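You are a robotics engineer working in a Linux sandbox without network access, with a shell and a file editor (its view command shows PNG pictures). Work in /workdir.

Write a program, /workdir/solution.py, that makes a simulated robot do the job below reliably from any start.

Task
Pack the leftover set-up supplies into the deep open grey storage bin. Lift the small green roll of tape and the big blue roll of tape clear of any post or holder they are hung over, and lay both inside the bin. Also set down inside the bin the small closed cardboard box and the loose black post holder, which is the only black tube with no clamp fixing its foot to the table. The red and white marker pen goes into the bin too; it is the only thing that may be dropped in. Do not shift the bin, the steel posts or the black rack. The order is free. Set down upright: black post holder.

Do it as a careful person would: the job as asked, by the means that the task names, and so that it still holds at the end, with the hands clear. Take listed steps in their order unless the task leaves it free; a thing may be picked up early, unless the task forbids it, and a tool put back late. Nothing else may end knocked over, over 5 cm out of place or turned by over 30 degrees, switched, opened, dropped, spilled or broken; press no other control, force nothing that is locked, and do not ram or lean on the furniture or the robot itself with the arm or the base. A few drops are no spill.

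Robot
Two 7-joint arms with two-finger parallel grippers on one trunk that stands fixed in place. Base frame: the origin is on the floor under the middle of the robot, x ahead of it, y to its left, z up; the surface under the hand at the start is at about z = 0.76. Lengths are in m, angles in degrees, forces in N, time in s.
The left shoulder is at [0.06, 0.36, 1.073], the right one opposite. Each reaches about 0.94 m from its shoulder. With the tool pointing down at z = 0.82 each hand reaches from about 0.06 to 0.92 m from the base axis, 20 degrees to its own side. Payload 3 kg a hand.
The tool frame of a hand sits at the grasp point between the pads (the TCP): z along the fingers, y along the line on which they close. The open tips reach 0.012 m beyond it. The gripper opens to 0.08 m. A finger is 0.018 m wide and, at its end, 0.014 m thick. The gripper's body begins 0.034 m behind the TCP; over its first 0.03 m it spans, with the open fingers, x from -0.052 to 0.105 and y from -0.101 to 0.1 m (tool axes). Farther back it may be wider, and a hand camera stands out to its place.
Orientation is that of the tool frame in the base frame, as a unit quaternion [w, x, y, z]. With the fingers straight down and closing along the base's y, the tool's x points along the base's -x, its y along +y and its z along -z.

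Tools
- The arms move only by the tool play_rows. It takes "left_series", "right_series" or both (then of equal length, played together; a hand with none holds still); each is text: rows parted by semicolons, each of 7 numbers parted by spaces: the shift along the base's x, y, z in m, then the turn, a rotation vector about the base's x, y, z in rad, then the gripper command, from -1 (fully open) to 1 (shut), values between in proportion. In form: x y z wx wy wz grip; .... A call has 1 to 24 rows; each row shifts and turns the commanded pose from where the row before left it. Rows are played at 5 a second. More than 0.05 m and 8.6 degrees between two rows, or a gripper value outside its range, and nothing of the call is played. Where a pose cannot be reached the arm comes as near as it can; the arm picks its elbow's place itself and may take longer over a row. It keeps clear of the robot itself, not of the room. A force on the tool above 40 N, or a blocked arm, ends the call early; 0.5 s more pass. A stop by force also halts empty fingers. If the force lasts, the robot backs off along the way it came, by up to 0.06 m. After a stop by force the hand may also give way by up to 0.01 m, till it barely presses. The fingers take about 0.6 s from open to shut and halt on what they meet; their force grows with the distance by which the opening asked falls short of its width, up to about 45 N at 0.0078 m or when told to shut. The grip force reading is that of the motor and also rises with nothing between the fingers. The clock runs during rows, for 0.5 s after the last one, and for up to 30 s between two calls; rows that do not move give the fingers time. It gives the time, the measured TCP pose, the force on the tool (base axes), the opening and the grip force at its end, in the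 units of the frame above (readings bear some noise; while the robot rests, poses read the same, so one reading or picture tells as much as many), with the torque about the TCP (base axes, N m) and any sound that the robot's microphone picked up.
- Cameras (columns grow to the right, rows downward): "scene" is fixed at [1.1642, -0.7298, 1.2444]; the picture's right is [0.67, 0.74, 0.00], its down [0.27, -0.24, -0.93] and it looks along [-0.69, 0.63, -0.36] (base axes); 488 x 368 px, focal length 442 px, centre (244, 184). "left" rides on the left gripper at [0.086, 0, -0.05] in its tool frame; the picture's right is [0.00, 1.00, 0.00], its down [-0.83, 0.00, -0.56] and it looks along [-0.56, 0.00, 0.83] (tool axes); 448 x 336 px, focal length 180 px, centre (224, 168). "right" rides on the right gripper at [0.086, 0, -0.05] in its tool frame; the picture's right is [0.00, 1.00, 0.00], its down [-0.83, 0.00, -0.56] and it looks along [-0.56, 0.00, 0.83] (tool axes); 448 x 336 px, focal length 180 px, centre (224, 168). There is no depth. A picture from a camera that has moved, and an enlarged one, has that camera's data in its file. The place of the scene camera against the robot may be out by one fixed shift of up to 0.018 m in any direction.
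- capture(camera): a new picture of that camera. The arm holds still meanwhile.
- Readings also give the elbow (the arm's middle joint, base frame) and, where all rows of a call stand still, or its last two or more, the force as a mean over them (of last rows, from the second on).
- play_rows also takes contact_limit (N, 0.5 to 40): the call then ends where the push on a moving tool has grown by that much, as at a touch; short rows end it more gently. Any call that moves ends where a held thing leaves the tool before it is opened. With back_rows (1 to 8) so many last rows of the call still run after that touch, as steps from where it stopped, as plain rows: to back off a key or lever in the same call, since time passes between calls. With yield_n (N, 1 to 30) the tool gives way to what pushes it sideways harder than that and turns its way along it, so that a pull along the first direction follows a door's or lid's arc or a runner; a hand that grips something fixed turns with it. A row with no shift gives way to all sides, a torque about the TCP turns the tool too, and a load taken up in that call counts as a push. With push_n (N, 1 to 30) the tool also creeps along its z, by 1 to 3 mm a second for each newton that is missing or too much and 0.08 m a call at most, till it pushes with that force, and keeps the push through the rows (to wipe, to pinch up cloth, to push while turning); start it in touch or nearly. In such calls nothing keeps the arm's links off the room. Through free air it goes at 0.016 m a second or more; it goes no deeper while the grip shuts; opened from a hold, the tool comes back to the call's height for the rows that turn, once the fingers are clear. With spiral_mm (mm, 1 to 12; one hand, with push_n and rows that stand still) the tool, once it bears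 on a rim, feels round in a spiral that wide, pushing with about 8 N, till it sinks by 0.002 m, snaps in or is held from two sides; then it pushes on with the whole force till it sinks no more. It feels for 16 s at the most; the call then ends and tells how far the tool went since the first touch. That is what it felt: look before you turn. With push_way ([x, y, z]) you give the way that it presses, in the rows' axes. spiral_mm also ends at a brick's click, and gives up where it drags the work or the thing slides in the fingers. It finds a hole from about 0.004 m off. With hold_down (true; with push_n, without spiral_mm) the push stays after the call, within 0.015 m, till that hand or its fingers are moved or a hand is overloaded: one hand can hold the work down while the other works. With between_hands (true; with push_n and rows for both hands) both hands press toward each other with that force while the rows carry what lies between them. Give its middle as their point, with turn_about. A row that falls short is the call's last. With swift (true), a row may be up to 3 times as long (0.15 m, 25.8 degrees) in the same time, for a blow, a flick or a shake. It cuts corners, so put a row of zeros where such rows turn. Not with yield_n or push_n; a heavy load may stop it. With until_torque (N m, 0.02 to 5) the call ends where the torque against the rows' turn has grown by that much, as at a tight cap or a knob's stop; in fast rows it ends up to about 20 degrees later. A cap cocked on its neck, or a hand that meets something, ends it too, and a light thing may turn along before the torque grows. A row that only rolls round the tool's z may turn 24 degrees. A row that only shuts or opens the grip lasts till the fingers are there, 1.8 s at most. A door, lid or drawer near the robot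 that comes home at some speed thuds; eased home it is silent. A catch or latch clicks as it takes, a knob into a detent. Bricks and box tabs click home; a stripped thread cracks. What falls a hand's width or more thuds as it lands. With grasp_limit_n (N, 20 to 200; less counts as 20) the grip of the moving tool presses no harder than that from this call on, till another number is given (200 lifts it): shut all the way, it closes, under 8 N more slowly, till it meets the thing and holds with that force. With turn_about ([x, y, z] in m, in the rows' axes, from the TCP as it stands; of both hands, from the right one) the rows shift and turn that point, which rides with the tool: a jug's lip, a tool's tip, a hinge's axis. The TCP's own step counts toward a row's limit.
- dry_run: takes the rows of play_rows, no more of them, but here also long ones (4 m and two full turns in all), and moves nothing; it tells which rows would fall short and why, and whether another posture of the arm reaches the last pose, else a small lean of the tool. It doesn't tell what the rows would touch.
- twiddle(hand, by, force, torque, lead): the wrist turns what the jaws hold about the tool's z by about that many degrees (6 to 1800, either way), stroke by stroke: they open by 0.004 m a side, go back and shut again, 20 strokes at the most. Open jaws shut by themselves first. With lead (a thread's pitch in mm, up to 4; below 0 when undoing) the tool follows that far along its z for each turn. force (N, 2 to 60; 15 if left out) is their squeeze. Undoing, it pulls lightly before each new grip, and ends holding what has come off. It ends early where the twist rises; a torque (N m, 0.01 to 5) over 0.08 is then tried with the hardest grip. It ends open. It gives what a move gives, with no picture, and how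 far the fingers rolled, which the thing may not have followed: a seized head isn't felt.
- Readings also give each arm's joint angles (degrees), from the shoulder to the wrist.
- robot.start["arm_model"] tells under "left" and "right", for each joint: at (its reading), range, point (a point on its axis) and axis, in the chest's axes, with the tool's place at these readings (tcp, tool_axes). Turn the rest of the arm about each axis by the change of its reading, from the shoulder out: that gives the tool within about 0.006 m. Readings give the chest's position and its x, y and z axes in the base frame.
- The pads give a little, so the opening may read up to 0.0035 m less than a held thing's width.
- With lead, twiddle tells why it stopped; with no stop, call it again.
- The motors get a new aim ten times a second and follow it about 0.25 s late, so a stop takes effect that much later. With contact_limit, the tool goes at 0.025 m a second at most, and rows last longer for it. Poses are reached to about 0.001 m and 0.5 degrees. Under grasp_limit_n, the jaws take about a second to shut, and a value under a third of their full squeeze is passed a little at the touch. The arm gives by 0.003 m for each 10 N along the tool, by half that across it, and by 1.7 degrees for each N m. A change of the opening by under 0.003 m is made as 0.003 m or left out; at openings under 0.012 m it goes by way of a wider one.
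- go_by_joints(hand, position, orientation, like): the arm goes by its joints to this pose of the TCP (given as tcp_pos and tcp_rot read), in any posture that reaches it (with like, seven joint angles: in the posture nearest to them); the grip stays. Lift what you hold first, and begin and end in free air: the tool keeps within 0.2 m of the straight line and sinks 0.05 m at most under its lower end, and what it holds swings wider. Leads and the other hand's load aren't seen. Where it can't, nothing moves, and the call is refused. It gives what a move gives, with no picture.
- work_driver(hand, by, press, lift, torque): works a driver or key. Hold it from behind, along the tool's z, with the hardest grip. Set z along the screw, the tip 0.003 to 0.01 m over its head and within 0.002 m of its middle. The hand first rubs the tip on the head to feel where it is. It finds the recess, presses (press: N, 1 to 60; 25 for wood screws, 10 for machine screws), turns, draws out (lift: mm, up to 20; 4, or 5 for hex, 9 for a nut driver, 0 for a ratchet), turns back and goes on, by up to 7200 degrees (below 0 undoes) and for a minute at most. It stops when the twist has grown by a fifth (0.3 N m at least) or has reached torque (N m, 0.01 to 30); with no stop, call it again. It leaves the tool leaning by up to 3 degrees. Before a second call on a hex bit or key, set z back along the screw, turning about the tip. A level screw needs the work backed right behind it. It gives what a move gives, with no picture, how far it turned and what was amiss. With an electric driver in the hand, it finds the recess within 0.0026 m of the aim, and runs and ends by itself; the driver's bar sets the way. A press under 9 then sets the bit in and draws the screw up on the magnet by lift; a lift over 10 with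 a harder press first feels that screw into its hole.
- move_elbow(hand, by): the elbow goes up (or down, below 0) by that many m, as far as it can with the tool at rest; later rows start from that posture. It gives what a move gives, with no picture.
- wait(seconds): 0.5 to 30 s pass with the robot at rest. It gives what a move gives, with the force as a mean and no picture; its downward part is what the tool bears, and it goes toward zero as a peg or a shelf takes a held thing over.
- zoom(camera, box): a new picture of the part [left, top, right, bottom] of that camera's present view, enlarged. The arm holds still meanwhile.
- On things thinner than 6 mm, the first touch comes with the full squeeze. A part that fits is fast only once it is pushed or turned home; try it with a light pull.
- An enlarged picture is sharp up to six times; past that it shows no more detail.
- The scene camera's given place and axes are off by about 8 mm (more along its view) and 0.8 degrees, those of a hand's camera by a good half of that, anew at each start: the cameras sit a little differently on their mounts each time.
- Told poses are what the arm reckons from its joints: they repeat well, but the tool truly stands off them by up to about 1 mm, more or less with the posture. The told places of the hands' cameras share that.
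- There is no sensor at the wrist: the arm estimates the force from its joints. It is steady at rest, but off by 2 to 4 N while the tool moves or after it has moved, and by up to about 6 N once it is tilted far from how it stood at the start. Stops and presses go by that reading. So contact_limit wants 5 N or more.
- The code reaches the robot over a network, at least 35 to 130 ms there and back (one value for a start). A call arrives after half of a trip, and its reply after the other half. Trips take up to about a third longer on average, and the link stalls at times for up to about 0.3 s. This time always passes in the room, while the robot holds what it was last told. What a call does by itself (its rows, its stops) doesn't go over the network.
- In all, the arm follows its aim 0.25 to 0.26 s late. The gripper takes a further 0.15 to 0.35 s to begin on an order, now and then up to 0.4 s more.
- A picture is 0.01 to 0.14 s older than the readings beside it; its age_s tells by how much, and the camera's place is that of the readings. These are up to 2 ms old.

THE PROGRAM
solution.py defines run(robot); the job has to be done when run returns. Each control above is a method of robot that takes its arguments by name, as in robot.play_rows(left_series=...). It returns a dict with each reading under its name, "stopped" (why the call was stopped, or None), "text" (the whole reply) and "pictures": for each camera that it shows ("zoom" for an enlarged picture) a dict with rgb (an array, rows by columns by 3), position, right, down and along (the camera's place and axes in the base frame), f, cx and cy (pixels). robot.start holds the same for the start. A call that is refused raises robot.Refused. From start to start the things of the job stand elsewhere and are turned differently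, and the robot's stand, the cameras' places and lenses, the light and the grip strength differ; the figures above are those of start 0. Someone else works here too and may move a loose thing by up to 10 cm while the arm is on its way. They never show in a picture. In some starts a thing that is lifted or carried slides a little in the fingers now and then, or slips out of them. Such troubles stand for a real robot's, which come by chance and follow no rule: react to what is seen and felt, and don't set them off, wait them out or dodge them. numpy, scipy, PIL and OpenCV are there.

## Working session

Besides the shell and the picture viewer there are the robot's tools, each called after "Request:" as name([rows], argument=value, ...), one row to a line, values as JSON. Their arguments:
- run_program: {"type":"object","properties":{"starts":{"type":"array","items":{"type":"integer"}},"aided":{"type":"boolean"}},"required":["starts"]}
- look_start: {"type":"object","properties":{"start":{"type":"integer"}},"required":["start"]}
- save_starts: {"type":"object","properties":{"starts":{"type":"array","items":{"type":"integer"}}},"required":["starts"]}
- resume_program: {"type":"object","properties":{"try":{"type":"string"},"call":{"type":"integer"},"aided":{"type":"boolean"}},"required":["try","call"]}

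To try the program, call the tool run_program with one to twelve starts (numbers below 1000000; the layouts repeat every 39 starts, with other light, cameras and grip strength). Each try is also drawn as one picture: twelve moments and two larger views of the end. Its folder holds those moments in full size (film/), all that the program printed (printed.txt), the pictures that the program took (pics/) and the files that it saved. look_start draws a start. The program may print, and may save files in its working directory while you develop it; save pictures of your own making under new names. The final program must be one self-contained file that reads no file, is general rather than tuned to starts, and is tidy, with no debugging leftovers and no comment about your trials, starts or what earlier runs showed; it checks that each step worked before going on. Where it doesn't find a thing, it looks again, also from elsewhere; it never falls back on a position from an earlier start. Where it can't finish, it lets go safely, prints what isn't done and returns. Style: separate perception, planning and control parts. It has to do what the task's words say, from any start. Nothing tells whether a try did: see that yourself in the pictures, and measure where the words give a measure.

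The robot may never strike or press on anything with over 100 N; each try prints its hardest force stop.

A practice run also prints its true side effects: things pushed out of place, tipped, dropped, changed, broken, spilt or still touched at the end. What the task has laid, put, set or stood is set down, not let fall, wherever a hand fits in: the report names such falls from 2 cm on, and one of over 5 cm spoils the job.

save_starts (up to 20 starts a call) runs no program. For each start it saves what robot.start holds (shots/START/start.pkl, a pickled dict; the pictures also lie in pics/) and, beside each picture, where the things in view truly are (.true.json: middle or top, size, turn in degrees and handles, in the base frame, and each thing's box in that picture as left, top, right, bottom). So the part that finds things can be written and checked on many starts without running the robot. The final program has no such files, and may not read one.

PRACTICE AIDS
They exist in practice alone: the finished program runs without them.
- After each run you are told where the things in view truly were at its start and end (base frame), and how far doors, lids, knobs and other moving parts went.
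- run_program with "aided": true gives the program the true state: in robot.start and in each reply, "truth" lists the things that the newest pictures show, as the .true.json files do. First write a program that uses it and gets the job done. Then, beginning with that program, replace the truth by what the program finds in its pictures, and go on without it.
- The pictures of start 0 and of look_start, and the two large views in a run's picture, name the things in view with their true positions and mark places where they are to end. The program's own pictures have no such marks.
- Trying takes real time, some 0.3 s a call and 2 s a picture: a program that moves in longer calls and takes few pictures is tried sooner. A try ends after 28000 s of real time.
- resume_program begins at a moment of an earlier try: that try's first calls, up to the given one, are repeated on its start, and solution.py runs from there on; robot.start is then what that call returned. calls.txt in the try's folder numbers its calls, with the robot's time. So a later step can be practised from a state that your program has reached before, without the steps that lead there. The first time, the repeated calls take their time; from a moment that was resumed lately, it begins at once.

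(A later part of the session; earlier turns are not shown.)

```bash
cd /workdir/dev; cat src/h_arm.py src/i_job.py
```

```text
# ======================================================================================
# Control: one arm and what it holds
# ======================================================================================

PARK = {"left": frame((0.36, 0.36, 0.6), aim(0)), "right": frame((0.36, -0.22, 0.6), aim(0))}


class Setback(Exception):
    """A step did not work out."""


class Arm:
    def __init__(self, robot, hand):
        self.robot, self.hand, self.reading = robot, hand, robot.start
        self.kinematics = Kinematics(robot.start, hand)
        self.opening, self.mounting = OPEN, np.zeros(6)

    @property
    def pose(self):
        rotation = Rotation.from_quat(np.roll(self.reading[self.hand + "_tcp_rot"], -1)).as_matrix()
        return frame(self.reading[self.hand + "_tcp_pos"] - TABLE, rotation)

    @property
    def gap(self):
        return self.reading[self.hand + "_finger_gap"]

    def view(self, reply=None):
        picture = (reply or self.robot.capture(camera=self.hand))["pictures"][self.hand]
        return View(picture, self.pose, self.gap).mount(self.mounting)

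    def play(self, steps, **options):
        """Play shifts and turns; tells whether all of them were played."""
        rows = np.c_[steps, np.full(len(steps), np.clip(1 - 2 * self.opening / OPEN, -1, 1))]
        for part in np.array_split(rows, (len(rows) + 23) // 24):
            series = ";".join(" ".join(f"{value:.6f}" for value in row) for row in part)
            self.reading = self.robot.play_rows(**{self.hand + "_series": series}, **options)
            if self.reading["stopped"]:
                return False
        return True

    def steps_to(self, goal, step):
        twist = twist_to(goal, self.pose)
        count = int(max(norm(twist[:3]) / step, np.degrees(norm(twist[3:])) / 6)) + 1
        return np.tile(twist / count, (count, 1))

    def move(self, goal, step=0.03, **options):
        """Go straight to a pose."""
        if not self.play(self.steps_to(goal, step), **options):
            raise Setback(self.reading["stopped"])

    def feel(self, goal, force=6):
        """Go slowly to a pose and stop at a touch; tells whether there was none."""
        return self.play(self.steps_to(goal, 0.005), contact_limit=force)

    def rise(self):
        """Go straight up, slowly at first, until the hand is above everything on the table."""
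        climb = CRUISE - self.pose[2, 3]
        if climb > 0.1:
            self.move(shifted(self.pose, 0.03 * UP), 0.006)
        if climb > 0.005:
            self.move(at_height(self.pose, CRUISE), 0.02)

    def hop(self, goal, joints):
        """Go to a pose close by, in a given posture; tells whether nothing stopped the arm."""
        try:
            self.reading = self.robot.go_by_joints(
                hand=self.hand, position=list(goal[:3, 3] + TABLE), like=list(joints),
                orientation=list(np.roll(Rotation.from_matrix(goal[:3, :3]).as_quat(), 1)))
        except self.robot.Refused:
            self.play(self.steps_to(goal, 0.03))
        return not self.reading["stopped"]

    def travel(self, goal):
        """Go to a pose above everything on the table. A blocked arm backs out and keeps wider of the pillar."""
        if norm(twist_to(goal, self.pose) * (1, 1, 0, 0.1, 0.1, 0.1)) < 0.015 and self.pose[2, 3] > ABOVE_ALL:
            return self.move(goal)
        self.rise()
        for waypoint in self.kinematics.route(self.pose, goal):
            origin = self.pose, self.reading[self.hand + "_joint angles"]
            if not self.hop(waypoint, self.kinematics.joints(waypoint)):
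                setback = Setback(self.reading["stopped"])
                if "blocked" in self.reading["stopped"]:
                    self.kinematics.caution += 0.01
                    self.hop(*origin)
                raise setback
        if apart(self.pose, goal) > 0.01:
            raise Setback("the hand fell short")

    def park(self):
        if apart(self.pose, PARK[self.hand]) > 0.02:
            self.travel(PARK[self.hand])

    def open(self, opening):
        if opening != self.opening:
            self.opening = opening
            self.play(np.zeros((1, 6)))

    def shut(self, force):
        self.opening = 0.0
        self.play(np.zeros((3, 6)), grasp_limit_n=force)

    def holds(self):
        """Whether something is between the shut fingers, once these have had time to close."""
        if self.opening > 0:
            return False
        self.reading = self.robot.wait(seconds=1.5 if self.reading["stopped"] else 0.5)
        return self.gap > 0.008


class Load:
    """A thing between an arm's fingers. held is its pose in the tool's axes, and taken_at
    the tool's pose when it was picked up."""

    def __init__(self, arm, shape, pose):
        self.arm, self.shape, self.taken_at, self.held = arm, shape, arm.pose, inverse(arm.pose) @ pose

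    @property
    def pose(self):
        return self.arm.pose @ self.held

    def check(self):
        if not self.arm.holds():
            raise Setback("it has slipped out of the fingers")

    def look(self):
        """See how it lies in the hand now; tells whether it could be made out."""
        self.check()
        seen = in_hand(self.shape, self.arm.view(), self.held)
        if seen is not None:
            self.held = seen if apart(seen, self.held) > 0.005 else nudged(self.held, twist_to(seen, self.held) / 2)
        return seen is not None

    def hover(self, tool):
        """The pose over this one at which the thing just clears everything."""
        return shifted(tool, UP * max(ABOVE_ALL - carry(tool @ self.held, self.shape.corners)[:, 2].min(), 0))

    def release(self, opening=None):
        self.arm.open(opening or min(self.arm.gap + RELEASE, OPEN))
        self.arm.rise()


# ======================================================================================
# Control: the job
# ======================================================================================

SURVEY = {"left": [(0.48, 0.24, 0, 10), (0.5, 0.04, 0, 28), (0.66, 0.06, -80, 25), (0.68, 0.26, -160, 25),
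                   (0.64, 0.46, -80, 12), (0.48, 0.46, -10, 28)],
          "right": [(0.48, -0.06, 0, 10), (0.66, -0.08, 80, 25), (0.76, -0.26, 160, 20), (0.66, -0.3, 90, 32),
                    (0.6, -0.28, 10, 28)]}
SQUEEZE = {BOX: 25}
ATTEMPTS = 8


@contextmanager
def attempt(subject):
    """Report a setback and go on."""
    try:
        yield
    except Setback as reason:
        print(f"{subject}: {reason}")


class Job:
    def __init__(self, robot):
        self.robot, self.scene, self.busy = robot, Scene(), None
        self.arms = {hand: Arm(robot, hand) for hand in SIDE}
        self.planner = Planner(self.scene, {hand: arm.kinematics for hand, arm in self.arms.items()})

    def run(self):
        self.survey()
        self.scene.doubts[BIN] = self.scene.poses.get(BIN, frame(PARK["right"][:3, 3]))[:3, 3]
        for shape in 2 * SUPPLIES:
            self.pack(shape)
        for hand, arm in self.arms.items():
            with attempt(f"{hand} arm"):
                arm.park()
        left_over = [shape.name for shape in SUPPLIES if not self.scene.packed(shape)]
        print("Not done: " + ", ".join(left_over) if left_over else "Everything is in the bin.")

    def use(self, hand):
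        """The arm to work with, once the other one is out of its way."""
        for other, arm in self.arms.items():
            if other != hand:
                arm.park()
        self.busy = hand
        return self.arms[hand]

    def survey(self):
        views = {hand: [arm.view(self.robot.start)] for hand, arm in self.arms.items()}
        with attempt("survey"):
            if self.arms["left"].pose[1, 3] < 0.15:
                self.arms["left"].park()
        for hand, arm in self.arms.items():
            for x, y, yaw, tilt in SURVEY[hand]:
                with attempt("survey"):
                    self.use(hand).travel(frame((x, y, 0.28), aim(yaw, tilt)))
                    views[hand].append(arm.view())
            arm.mounting = calibrate(views[hand])
            self.place_pillar(table_edge(views["left"]))
        self.scene.survey(views["left"] + views["right"])
        self.place_pillar(self.scene.clutter.edge)

    def place_pillar(self, edge):
        for arm in self.arms.values():
            arm.kinematics.place_pillar(edge, self.scene.poses.get(POST))

    def look_round(self, point):
        """Views of a point from three sides, by the arm that takes them more easily."""
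        looks = [self.planner.look(hand, point * (1, 1, 0), arm.pose) for hand, arm in self.arms.items()]
        look = min(looks, key=lambda option: option.cost + 2 * (option.hand != self.busy))
        if look.hand is None:
            return []
        arm = self.use(look.hand)
        arm.rise()
        arm.open(OPEN)
        views = []
        for tool in look.tools:
            arm.travel(tool)
            views.append(arm.view())
        return views

    def locate(self, shape):
        """Look for a thing where it should be, then all over the table; tells whether it was found."""
        scene, best = self.scene, Sighting()
        first = scene.doubts.setdefault(shape, scene.poses.get(shape, PARK["left"])[:3, 3])
        sweep = vec(*grid(scene.clutter.edge + np.array([0.12, 0.32]), [-0.5, -0.2, 0.1, 0.4], 0))
        for point in [first] if scene.in_bin(shape) else [first, *sweep[np.argsort(norm(sweep - first))]]:
            views = self.look_round(point)
            found = scene.find(shape, views, point)
            best = clearest(best, found)
            if scene.is_sure(shape, found):
                break
        if best.match < GOOD_MATCH[shape]:
            return False
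        if best is not found or norm((best.pose[:3, 3] - point)[:2]) > 0.05:
            scene.poses[shape], point = best.pose, best.pose[:3, 3]
            views = self.look_round(point)
            found = scene.find(shape, views, point)
        if not scene.accept(shape, found):
            return False
        scene.note_clutter(views)
        if scene.in_bin(shape) and shape is not BIN:
            scene.review(shape, views)
        return True

    def pack(self, shape):
        scene, shifts = self.scene, 2
        for _ in range(ATTEMPTS):
            with attempt(shape.name):
                if scene.packed(shape) or BIN in scene.doubts and not self.locate(BIN):
                    return
                if not self.locate(shape) or scene.packed(shape):
                    return
                pick = self.planner.pick(shape)
                if pick.cramped and shifts > 0 and (self.drag if shape is BOX else self.turn)(shape):
                    shifts -= 1
                elif pick.hand is None:
                    return
                else:
                    self.deliver(self.pick_up(shape, pick))

    def approach(self, arm, shape, tool):
        """Come down on a thing, looking from above on the way whether it is still there."""
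        lowest = max(0.045 - tool[2, :3] @ CAMERA_AT, 0)
        arm.travel(at_height(tool, CRUISE))
        arm.move(at_height(tool, max(ABOVE_ALL, tool[2, 3] + lowest + 0.05) + 0.02))
        for height in (lowest + 0.035, lowest):
            free = arm.feel(shifted(tool, height * UP))
            found = self.scene.confirm(shape, [arm.view()])
            shift = (found.pose - self.scene.poses[shape])[:3, 3] * (1, 1, 0)
            if found.match < GOOD_MATCH[shape] or norm(shift) > 0.005:
                raise Setback("it is no longer where it was")
            if not free:
                break
        if not (free and arm.feel(shifted(tool, shift / 2))):
            self.planner.failures.append(tool)
            raise Setback("the hand met something on its way down")

    def turn(self, shape):
        """Turn a rod where it lies; tells whether there was a way to."""
        pick = self.planner.turn(shape)
        if pick.cramped:
            return False
        arm = self.use(pick.hand)
        arm.open(opening_for(pick.width))
        self.approach(arm, shape, pick.tool)
        arm.shut(20)
        arm.open(opening_for(pick.width))
        return True

    def drag(self, shape):
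        """Draw a thing out of a tight spot; tells whether there was a way to."""
        drag = self.planner.drag(shape)
        if drag.hand is None:
            return False
        arm = self.use(drag.hand)
        arm.open(DRAG_GAP)
        self.approach(arm, shape, drag.tool)
        self.scene.doubts[shape] = self.scene.poses[shape][:3, 3] + drag.shift
        arm.move(arm.pose, push_n=6, push_way=[0, 0, -1])
        arm.move(shifted(arm.pose, drag.shift), 0.005, push_n=6, push_way=[0, 0, -1])
        return True

    def pick_up(self, shape, pick):
        scene, arm = self.scene, self.use(pick.hand)
        arm.open(opening_for(pick.width))
        self.approach(arm, shape, pick.tool)
        arm.shut(SQUEEZE.get(shape, 200))
        if abs(arm.gap - pick.width) > 0.005:
            arm.open(opening_for(pick.width))
            self.planner.failures.append(pick.tool)
            raise Setback("the fingers did not close on it")
        return Load(arm, shape, scene.poses[shape])

    def lift(self, load):
        """Lift it straight off whatever it hangs over."""
        scene, arm = self.scene, load.arm
        unhook = np.zeros(3)
        if scene.hung(load.shape):
            unhook = 0.003 * unit((scene.poses[POST] - load.pose)[:3, 3] * (1, 1, 0))
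        del scene.poses[load.shape]
        for shift in (unhook + 0.006 * UP, 0.075 * UP):
            if not arm.feel(shifted(arm.pose, shift), 10):
                raise Setback(arm.reading["stopped"])
        arm.rise()

    def deliver(self, load):
        """Set a thing down in the bin; failing that, on the table for a new grip, or where it came from."""
        onto_side = [partial(self.onto_table, lying=True)] * (load.shape is HOLDER)
        for step in (self.into_bin, self.onto_table, *onto_side, self.put_back):
            with attempt(load.shape.name):
                step(load)
                return
            self.scene.doubts[load.shape] = load.pose[:3, 3]
            if not load.arm.holds():
                return
        load.release()

    def into_bin(self, load):
        self.lift(load)
        if not load.look():
            raise Setback("it cannot be made out between the fingers")
        self.set_down(load, Placing.in_bin)
        middle = (self.scene.poses[load.shape] + self.scene.poses[BIN])[:3, 3] / 2
        self.scene.settle(load.shape, self.look_round(middle))

    def onto_table(self, load, lying=False):
        self.set_down(load, partial(Placing.on_table, edge=self.scene.clutter.edge), lying)

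    def put_back(self, load):
        if norm((load.arm.pose - load.taken_at)[:2, 3]) > 0.01:
            load.arm.travel(at_height(load.taken_at, CRUISE))
        load.arm.feel(load.taken_at)
        self.scene.doubts[load.shape] = load.pose[:3, 3]
        load.release()

    def set_down(self, load, choose, lying=False):
        """Lower a thing to the place that choose picks, and let go once it is seen to be there."""
        arm, shape = load.arm, load.shape
        for slack in (0.003, 0.003, 0.004, 0.005, 0.006):
            place = choose(self.planner.placing(arm.hand, shape, load.pose, arm.pose, arm.gap, lying))
            if place.cost > REGRIP_COST:
                break
            planned = place.tool @ load.held
            arm.travel(at_height(place.tool, CRUISE))
            arm.move(load.hover(place.tool))
            load.look()
            if apart(place.tool @ load.held, planned) > slack:
                continue
            arm.feel(shifted(place.tool, -0.003 * UP * (shape is HOLDER)))
            load.check()
            if apart(load.pose, planned) < (0.016 if lying else 2 * slack):
                self.scene.poses[shape], self.scene.doubts[shape] = place.rest, place.rest[:3, 3]
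                return load.release(place.opening)
            self.planner.failures.append(place.tool)
            arm.rise()
        raise Setback("it cannot be set down there as it is held")


def run(robot):
    Job(robot).run()
```

```bash
cd /workdir/dev; cat src/c_view.py src/d_find.py
```

```text
# ======================================================================================
# Perception: pictures, the table and what stands on it
# ======================================================================================

CELL = 0.002
CORNER = np.array([0.2, -0.85])
CELLS = np.stack(np.meshgrid(np.arange(440), np.arange(850), indexing="ij"), -1) * CELL + CORNER
HOLE_PITCH = 0.025


def cell_of(points):
    """Index into a map of the table for each point."""
    index = np.rint((points[..., :2] - CORNER) / CELL).astype(int)
    return index[..., 0].clip(0, CELLS.shape[0] - 1), index[..., 1].clip(0, CELLS.shape[1] - 1)


def disc(radius, cell=CELL):
    reach = np.arange(-round(radius / cell), round(radius / cell) + 1)
    return np.uint8(np.hypot(reach[:, None], reach) < reach[-1] + 0.3)


def blur(image, sigma):
    return cv2.GaussianBlur(image, (0, 0), sigma)


def sample(image, pixels):
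    """Bilinear lookup at (column, row) positions of any shape; zero outside the image."""
    flat = pixels.reshape(-1, 2).astype(np.float32)
    padded = np.resize(flat, (len(flat) // 1024 + 1, 1024, 2))
    values = cv2.remap(image, padded, None, cv2.INTER_LINEAR)
    return values.reshape(-1, *image.shape[2:])[:len(flat)].reshape(pixels.shape[:-1] + image.shape[2:])


class View:
    """A hand camera's picture, with the pose and opening of the hand that took it."""

    def __init__(self, picture, tool, gap):
        axes = np.stack([picture[key] for key in ("right", "down", "along")], 1)
        self.told = self.camera = frame(picture["position"] - TABLE, Rotation.from_matrix(axes).as_matrix())
        self.focal, self.centre = picture["f"], np.array([picture["cx"], picture["cy"]]) - 0.5
        self.rgb, self.tool, self.gap = np.asarray(picture["rgb"], np.float32), tool, gap
        self.log, self.fields = np.log(self.rgb + 12), {}

    def mount(self, error):
        """Correct the camera's pose by a shift and a turn in its own axes."""
        self.camera = self.told @ frame(error[:3], Rotation.from_rotvec(error[3:6]).as_matrix())
        return self

    @property
    def eye(self):
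        return self.camera[:3, 3]

    def project(self, points):
        local = (points - self.eye) @ self.camera[:3, :3]
        return local[..., :2] * (self.focal / np.maximum(local[..., 2:], 1e-3)) + self.centre

    def cast(self, pixels, height=0.0):
        """Where the rays through these pixels meet a level plane."""
        rays = vec(*((pixels - self.centre) / self.focal).T, 1) @ self.camera[:3, :3].T
        return self.eye + rays * ((height - self.eye[2]) / rays[..., 2:])

    @cached_property
    def unmasked(self):
        """One wherever the picture is not covered by the hand itself."""
        mask = np.ones(self.rgb.shape[:2], np.float32)
        near = self.gap / 2
        parts = [grid([-.022, .022], [-.2, .2], [-.033, -.06])]
        for sign in (-1, 1):
            pad = grid([-.0115, .0115], sign * np.array([near - .001, near + .016]), [.0135, -.012])
            link = np.hstack([grid([-.012, .012], sign * np.array([near + .006, near + .018]), [-.002]),
                              grid([-.013, .013], sign * np.array([near + .014, near + .036]), [-.034])])
            parts += [pad, link]
        for corners in parts:
            outline = self.project(carry(self.tool, vec(*corners))).clip(-9999, 9999)
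            cv2.fillConvexPoly(mask, cv2.convexHull(outline.astype(np.int32)), 0)
        return mask

    @cached_property
    def colours(self):
        return colour_maps(self)

    def edge_field(self, sigma):
        if sigma not in self.fields:
            self.fields[sigma] = edge_field(self.log, sigma, 0.025 / sigma)
        return self.fields[sigma]

    @cached_property
    def smooth(self):
        return blur(self.log, max(0.3, 0.4 * self.focal * CELL / self.eye[2]))

    def from_above(self):
        """The picture laid onto the table plane, and where it is valid."""
        pixels = self.project(vec(*np.moveaxis(CELLS, -1, 0), 0))
        valid = (sample(self.unmasked, pixels) > 0.99) & (norm(CELLS - self.eye[:2]) < 1.5 * self.eye[2])
        return sample(self.smooth, pixels), valid

    @cached_property
    def holes(self):
        """Pixels of the table's screw holes: dark dots with an even surround."""
        image, valid = self.from_above()
        grey = image.mean(2)
        dots, smooth = blur(grey, 2.5) - blur(grey, 0.9), blur(grey, 0.8)
        peaks = (dots == cv2.dilate(dots, disc(0.008))) & (dots > 0.035)
        i, j = np.nonzero(peaks & ndimage.binary_erosion(valid, iterations=7))
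        around = np.radians(np.arange(0, 360, 22.5))
        ring = sample(smooth, vec(j[:, None] + 5 * np.cos(around), i[:, None] + 5 * np.sin(around)))
        keep = (ring.std(1) < 0.09) & (ring.min(1) > smooth[i, j] + 0.05)
        i, j = i[keep], j[keep]
        offsets = [(low - high) / (2 * (low + high - 2 * dots[i, j]) - 1e-9)
                   for low, high in ((dots[i - 1, j], dots[i + 1, j]), (dots[i, j - 1], dots[i, j + 1]))]
        return self.project(vec(*(CELLS[i, j] + CELL * vec(*offsets)).T, 0))

    @cached_property
    def table_holes(self):
        """Places of the holes that lie on the lattice and have neighbours on it."""
        holes = self.cast(self.holes)
        holes = holes[norm(wrap(holes[:, :2] - lattice_phase(holes), HOLE_PITCH)) < 0.004]
        return holes[(np.abs(norm(holes[:, None] - holes) - 0.03) < 0.009).sum(1) >= 2]

    @cached_property
    def bare(self):
        """Map of where the picture shows bare table: like the surround of a hole close by."""
        image, valid = self.from_above()
        if len(self.table_holes) < 5:
            return np.zeros(valid.shape, bool)
        others = np.ones(valid.shape, bool)
        others[cell_of(self.table_holes)] = False
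        distance, nearest = ndimage.distance_transform_edt(others, sampling=CELL, return_indices=True)
        colour = cv2.medianBlur(image, 5)
        surround = cv2.medianBlur((image * 40).astype(np.uint8), 9)[tuple(nearest)] / 40
        alike = np.abs(colour - surround).max(2) < 0.2
        return valid & (distance < 0.021) & (alike | (distance < 0.007))

    def shadow(self, things):
        """Map of the table that these things, given as shapes and poses, cover in the picture."""
        covered = np.zeros(CELLS.shape[:2], np.uint8)
        for shape, pose in things:
            corners = carry(pose, shape.corners)
            drop = np.maximum(self.eye[2] - corners[:, 2:], 0.01)
            spots = (self.eye + (corners - self.eye) * self.eye[2] / drop)[:, :2]
            cv2.fillConvexPoly(covered, cv2.convexHull(np.int32((spots - CORNER)[:, ::-1] / CELL + 0.5)), 1)
        return covered


def lattice_waves(points):
    return np.exp(2j * np.pi * points[..., :2] / HOLE_PITCH)


def lattice_phase(points):
    return np.angle(lattice_waves(points).sum(-2)) * HOLE_PITCH / (2 * np.pi)


def calibrate(views):
    """A camera's mounting error: the one that lays the holes of all views onto one lattice."""
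    views = [view for view in views if len(view.holes) > 20]
    spread = np.repeat([0.006, 0.01], 3)

    def holes(error):
        return [view.mount(error).cast(view.holes) for view in views]

    def misfit(error, shared):
        spots = [np.vstack(holes(error))] if shared else holes(error)
        apart = [wrap(spot[:, :2] - lattice_phase(spot), HOLE_PITCH).ravel() / 0.001 for spot in spots]
        return np.r_[np.concatenate(apart), 2 * error / spread]

    def agreement(error):
        return np.abs(lattice_waves(np.vstack(holes(error))).mean(0)).mean() - 0.005 * np.sum((error / spread) ** 2)

    def refine(error, shared):
        return least_squares(misfit, error, args=(shared,), loss="soft_l1", x_scale=spread, max_nfev=30).x

    if not views:
        return np.zeros(6)
    error = refine(np.zeros(6), False)
    steps = np.arange(-0.015, 0.016, 0.003)
    error = refine(max(error + vec(*grid(steps, steps, 0, 0, 0, 0)), key=agreement), True)
    for view in views:
        view.mount(error)
    return error


def table_edge(views):
    """How far ahead the table begins: at its first row of holes."""
    ahead = np.sort(np.concatenate([view.table_holes[:, 0] for view in views]))
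    return ahead[5] if len(ahead) > 50 else CORNER[0]


class Clutter:
    """Everything else on the table. Space is free along each sight line to bare table, and
    where nothing but a known thing was ever seen through it."""

    FREE, SEEN, STRANGE = 1, 2, 4
    LEVELS = np.arange(0, 0.2, 0.005)

    def __init__(self):
        self.marks = np.zeros((len(self.LEVELS), *CELLS.shape[:2]), np.uint8)
        self.edge, self.known = CORNER[0], None

    def add(self, view, things):
        valid, shadow = view.from_above()[1], view.shadow(things)
        strange = valid & ~view.bare & (cv2.dilate(shadow, disc(0.008)) == 0)
        marks = np.uint8(self.FREE * (view.bare & (shadow == 0)) + self.SEEN * valid + self.STRANGE * strange)
        for layer, level in zip(self.marks, self.LEVELS[self.LEVELS < view.eye[2] - 0.02]):
            scale = view.eye[2] / (view.eye[2] - level)
            row, column = (view.eye[:2] - CORNER) / CELL * (1 - scale)
            layer |= cv2.warpAffine(marks, np.array([[scale, 0, column], [0, scale, row]]),
                                    marks.shape[::-1], flags=cv2.INTER_NEAREST | cv2.WARP_INVERSE_MAP)
        self.known = None

    def heights(self):
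        """Upper bound on the height of what stands on each cell."""
        if self.known is None:
            self.known = np.zeros(CELLS.shape[:2], np.float32)
            standing = np.uint8(CELLS[..., 0] > self.edge + 0.02)
            on_table = standing.copy()
            for layer, level in zip(self.marks, self.LEVELS):
                solid = np.uint8((layer == 0) | (layer == self.SEEN + self.STRANGE)) & on_table
                standing = cv2.morphologyEx(solid & cv2.dilate(standing, disc(0.002)), cv2.MORPH_OPEN, disc(0.002))
                self.known[standing > 0] = level + self.LEVELS[1]
        return self.known
# ======================================================================================
# Perception: finding a thing and fitting its model to the pictures' edges
# ======================================================================================

def ramp(values, low, high):
    return np.clip((values - low) / (high - low), 0, 1)


def colour_maps(view):
    """For each kind of surface, how much each pixel looks like it."""
    red, green, blue = cv2.split(blur(view.log, 0.7))
    light = (red + green + blue) / 3
    rows, columns = np.indices(light.shape)
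    bare = view.bare[cell_of(view.cast(vec(columns.ravel(), rows.ravel())))].reshape(light.shape)
    shade = (np.median(light[bare]) if bare.any() else np.percentile(light, 70)) - light
    solid, black = 1.0 - bare, ramp(shade, 0.5, 0.9)
    reddish = ramp(np.minimum(red - green, red - blue + 0.25), 0.2, 0.45)
    maps = dict(solid=solid, black=black, red=reddish, white=(1 - reddish) * (1 - black),
                card=solid * (1 - ramp(shade, 0.9, 1.3)) * (1 - ramp(green - np.maximum(red, blue), 0.1, 0.2)),
                blue=solid * ramp(blue - red, 0.1, 0.35),
                green=ramp(np.minimum(green - red, 2 * green - red - blue), 0.08, 0.25))
    return {name: image.astype(np.float32) for name, image in maps.items()}


def edge_field(image, sigma, floor):
    """For each pixel, how clearly an edge runs there: cosine and sine of twice its normal's angle."""
    down, right = np.gradient(blur(image, sigma), axis=(0, 1))
    xx, xy, yy = (blur(dot(a, b), 0.7) for a, b in ((right, right), (right, down), (down, down)))
    return np.dstack([xx - yy, 2 * xy]) / (xx + yy + floor ** 2)[..., None]


def double_angle(normals):
    x, y = np.moveaxis(unit(normals), -1, 0)
    return vec(x * x - y * y, 2 * x * y)


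class Finder:
    """Finds things in views that show one state of the room. covers are the shapes and poses that may
    hide them, and misgiving tells how much less a match counts at a pose."""

    PAD = 40

    def __init__(self, views, covers=(), misgiving=lambda shape, pose: 0):
        self.views, self.covers, self.misgiving, self.planes = views, covers, misgiving, {}

    def plane(self, height, colour=None):
        """The views' mean edge field, or colour, on a level plane; a map of every second cell."""
        key = round(height, 3), colour
        if key not in self.planes:
            cells = CELLS[::2, ::2] if colour else CELLS
            total, weight = 0, 0.7 if len(self.views) > 2 else 0.01
            for view in self.views:
                pixels = view.project(vec(cells[..., 0], cells[..., 1], height))
                valid = (sample(view.unmasked, pixels) > 0.99) & (norm(cells - view.eye[:2]) < 1.5 * view.eye[2])
                valid = cv2.erode(valid.astype(np.float32), np.ones((3, 3)))[..., None]
                if colour:
                    image = sample(view.colours[colour], pixels)[..., None]
                else:
                    image = edge_field(sample(view.smooth, pixels), 0.7, 0.03)
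                total, weight = total + image * valid, weight + valid
            image = total / weight
            self.planes[key] = [np.pad(c if colour else blur(c, 0.7)[::2, ::2], self.PAD) for c in np.moveaxis(image, -1, 0)]
        return self.planes[key]

    def guesses(self, shape, lie, area, count):
        """Poses where the thing, seen from above in one of its rests, matches best."""
        resting, period = lie
        edges = move_edges(resting, shape.edges(resting, 10 * UP))
        edges = edges[(np.abs(edges[:, 1, 2]) < 0.3) & (edges[:, 0, 2] > 0.4 * edges[:, 0, 2].max())]
        rows, columns = np.nonzero(area[::2, ::2])
        top, left, height, width = rows.min(), columns.min(), np.ptp(rows) + 1, np.ptp(columns) + 1
        step = np.degrees(0.005 / norm(edges[:, 0, :2]).max())
        best, best_yaw = np.full((height, width), -9.0), np.zeros((height, width))
        for yaw in np.arange(0, period or 1, step):
            pose = frame(rotation=turned(yaw))
            turned_edges = move_edges(pose, edges)
            normals = double_angle(vec(turned_edges[:, 1, 0], -turned_edges[:, 1, 1]))
            terms = [(point, None, normal / len(edges)) for point, normal in zip(turned_edges[:, 0], normals)]
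            terms += [(point, colour, [0.6 / len(points) / len(shape.paint)])
                      for colour, points in shape.paint for point in carry(pose @ resting, points)]
            score = np.zeros((height, width), np.float32)
            for point, colour, weights in terms:
                row, column = np.rint(point[:2] / (2 * CELL)).astype(int) + (top, left) + self.PAD
                level = round(point[2] / 0.008) * 0.008 if colour else round(point[2] / 0.002) * 0.002
                for image, weight in zip(self.plane(level, colour), weights):
                    score += np.float32(weight) * image[row:row + height, column:column + width]
            best_yaw[score > best] = yaw
            best = np.maximum(best, score)
        peaks = (best == ndimage.maximum_filter(best, 7)) & area[::2, ::2][top:top + height, left:left + width]
        ranked = np.argwhere(peaks)[np.argsort(-best[peaks])[:count]]
        return [frame((*CELLS[2 * (i + top), 2 * (j + left)], 0), turned(best_yaw[i, j])) @ resting for i, j in ranked]

    def in_sight(self, view, points):
        seen = sample(view.unmasked, view.project(points)) > 0.99
        for shape, pose in self.covers:
            seen &= ~shape.hides(carry(inverse(pose), points), carry(inverse(pose), view.eye[None])[0])
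        return seen

    def outlines(self, shape, pose):
        """Each view that shows the thing, with the edges that it shows and its pixels to the metre."""
        for view in self.views:
            edges = shape.edges(pose, view.eye)
            seen = self.in_sight(view, carry(pose, edges[:, 0]))
            if seen.sum() > 0.15 * len(edges) and norm(pose[:2, 3] - view.eye[:2]) < 1.5 * max(view.eye[2], 0.1):
                yield view, edges[seen], view.focal / norm(pose[:3, 3] - view.eye)

    def match(self, shape, pose, variants=None, slack=0.0006):
        """How well the pictures show the thing at a pose, or at each of many variants of it."""
        poses = pose if variants is None else variants
        total, count = np.zeros(poses.shape[:-2]), 20
        for view, edges, scale in self.outlines(shape, pose):
            sigma = max(0.6, slack * scale)
            pixels = view.project(carry(poses, edges[:, 0]))
            along = view.project(carry(poses, edges[:, 0] + 0.001 * edges[:, 1])) - pixels
            fits = -dot(sample(view.edge_field(round(sigma, 1)), pixels), double_angle(along)).mean(-1)
            for colour, points in shape.paint:
                shown = self.in_sight(view, carry(pose, points))
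                if view.focal / scale < 0.16 and colour in ("card", "white"):
                    colour = "solid"  # so close, it lies in the hand's shadow
                if shown.any():
                    alike = sample(view.colours[colour], view.project(carry(poses, points[shown])))
                    fits += 0.6 / len(shape.paint) * alike.mean(-1)
            total, count = total + fits * len(edges), count + len(edges)
        return total / count

    def fit(self, shape, pose, freedom, reach=0.005):
        """Move the model onto the edges in the pictures. Each row of freedom is a shift and
        a turn about the thing's origin that it may make, as large as is to be expected."""
        moved = np.zeros(len(freedom))
        for span in (reach, 0.6 * reach, 0.002, 0.001):
            parts = [self.crossings(*outline, pose, freedom, span) for outline in self.outlines(shape, pose)]
            if not parts:
                break
            offsets, strengths, slopes = map(np.vstack, zip(*parts))
            step = np.zeros(len(freedom))
            for width in np.repeat([0.5, 0.35, 0.25], 3):
                weights = strengths * np.exp(-0.5 * ((offsets - (slopes @ step)[:, None]) / width) ** 2)
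                target = dot(weights, offsets) / (weights.sum(1) + 1e-9)
                trust = slopes.T * weights.sum(1) / (weights.sum(1) + 0.3)
                step = np.linalg.solve(trust @ slopes + np.eye(len(step)), trust @ target - moved)
            moved += step
            pose = nudged(pose, step @ freedom)
        return pose

    @staticmethod
    def crossings(view, edges, scale, pose, freedom, span):
        """Picture edges across each model edge: their offsets and strengths, and how the model's
        edge moves with each freedom; offsets are in units of the span that was searched."""
        span = max(span * scale, 2.0)
        pixels = view.project(carry(pose, edges[:, 0]))
        along = unit(view.project(carry(pose, edges[:, 0] + 0.001 * edges[:, 1])) - pixels)
        across = along[:, ::-1] * (1, -1)
        offsets = np.linspace(-1, 1, 41)
        lines = pixels[:, None] + span * offsets[:, None] * across[:, None]
        image, half = blur(view.log, max(0.6, span / 12)), max(0.6, span / 12) * across[:, None]
        beside = lines + np.linspace(-0.002, 0.002, 5)[:, None, None, None] * scale * along[:, None]
        contrast = norm((sample(image, beside + half) - sample(image, beside - half)).mean(0))
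        peaks = (contrast == ndimage.maximum_filter1d(contrast, 7, axis=1)) & (np.abs(offsets) < 1)
        strengths = peaks * contrast ** 2 / (contrast ** 2 + 0.08 ** 2)
        slopes = dot(view.project(carry(nudged(pose, 0.01 * freedom), edges[:, 0])) - pixels, across).T
        return np.broadcast_to(offsets, strengths.shape), strengths, slopes / 0.01 / span

    def best_fit(self, shape, guesses, freedom, reach=0.005):
        poses = [self.fit(shape, pose, freedom, reach) for pose in guesses]
        return clearest(*[Sighting(pose, float(self.match(shape, pose)) - self.misgiving(shape, pose)) for pose in poses])

    def search(self, shape, area, rests):
        """The best pose within an area."""
        return self.best_fit(shape, [pose for lie in rests for pose in self.guesses(shape, lie, area, 3)], ON_TOP)

    def hunt(self, shape, pose, freedom):
        """The best pose close to an expected one, within about twice each freedom."""
        scatter = np.random.default_rng(0).normal(size=(1500, len(freedom))) @ freedom
        variants = nudged(pose, scatter)
        guesses = [pose]
        for guess in variants[np.argsort(-self.match(shape, pose, variants, 0.0025))[:4]]:
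            close = nudged(guess, 0.25 * scatter[:300])
            guesses.append(close[np.argmax(self.match(shape, guess, close, 0.0012))])
        return self.best_fit(shape, guesses, freedom, 0.003)

    def spin(self, pose, freedom):
        """The best pose of the holder with its knob anywhere round it and, if it lies, its foot at either end."""
        sightings = []
        for way in (pose, pose @ frame((0, 0, 0.005), turned(0, 180)))[:1 + (pose[2, 2] < 0.3)]:
            poses = way @ frame(rotation=turned(np.arange(0, 360, 15)))
            ranked = np.argsort([self.misgiving(HOLDER, guess) - self.match(HOLDER, guess, slack=0.001) for guess in poses])
            sightings.append(self.best_fit(HOLDER, poses[ranked[:4]], freedom, 0.003))
        return clearest(*sightings)


@dataclass
class Sighting:
    pose: np.ndarray = None
    match: float = -np.inf


def clearest(*sightings):
    return max((Sighting(), *sightings), key=lambda found: found.match)


def preferred(plain, other):
    """The plainer of two sightings, unless the other one matches clearly better."""
    return other if other.match > plain.match + 0.07 else plain


ON_TOP = np.diag([0.01, 0.01, 0, 0, 0, 0.2])[[0, 1, 5]]
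LOOSE = np.diag([0.006, 0.006, 0.005, 0.12, 0.12, 0.12])
```

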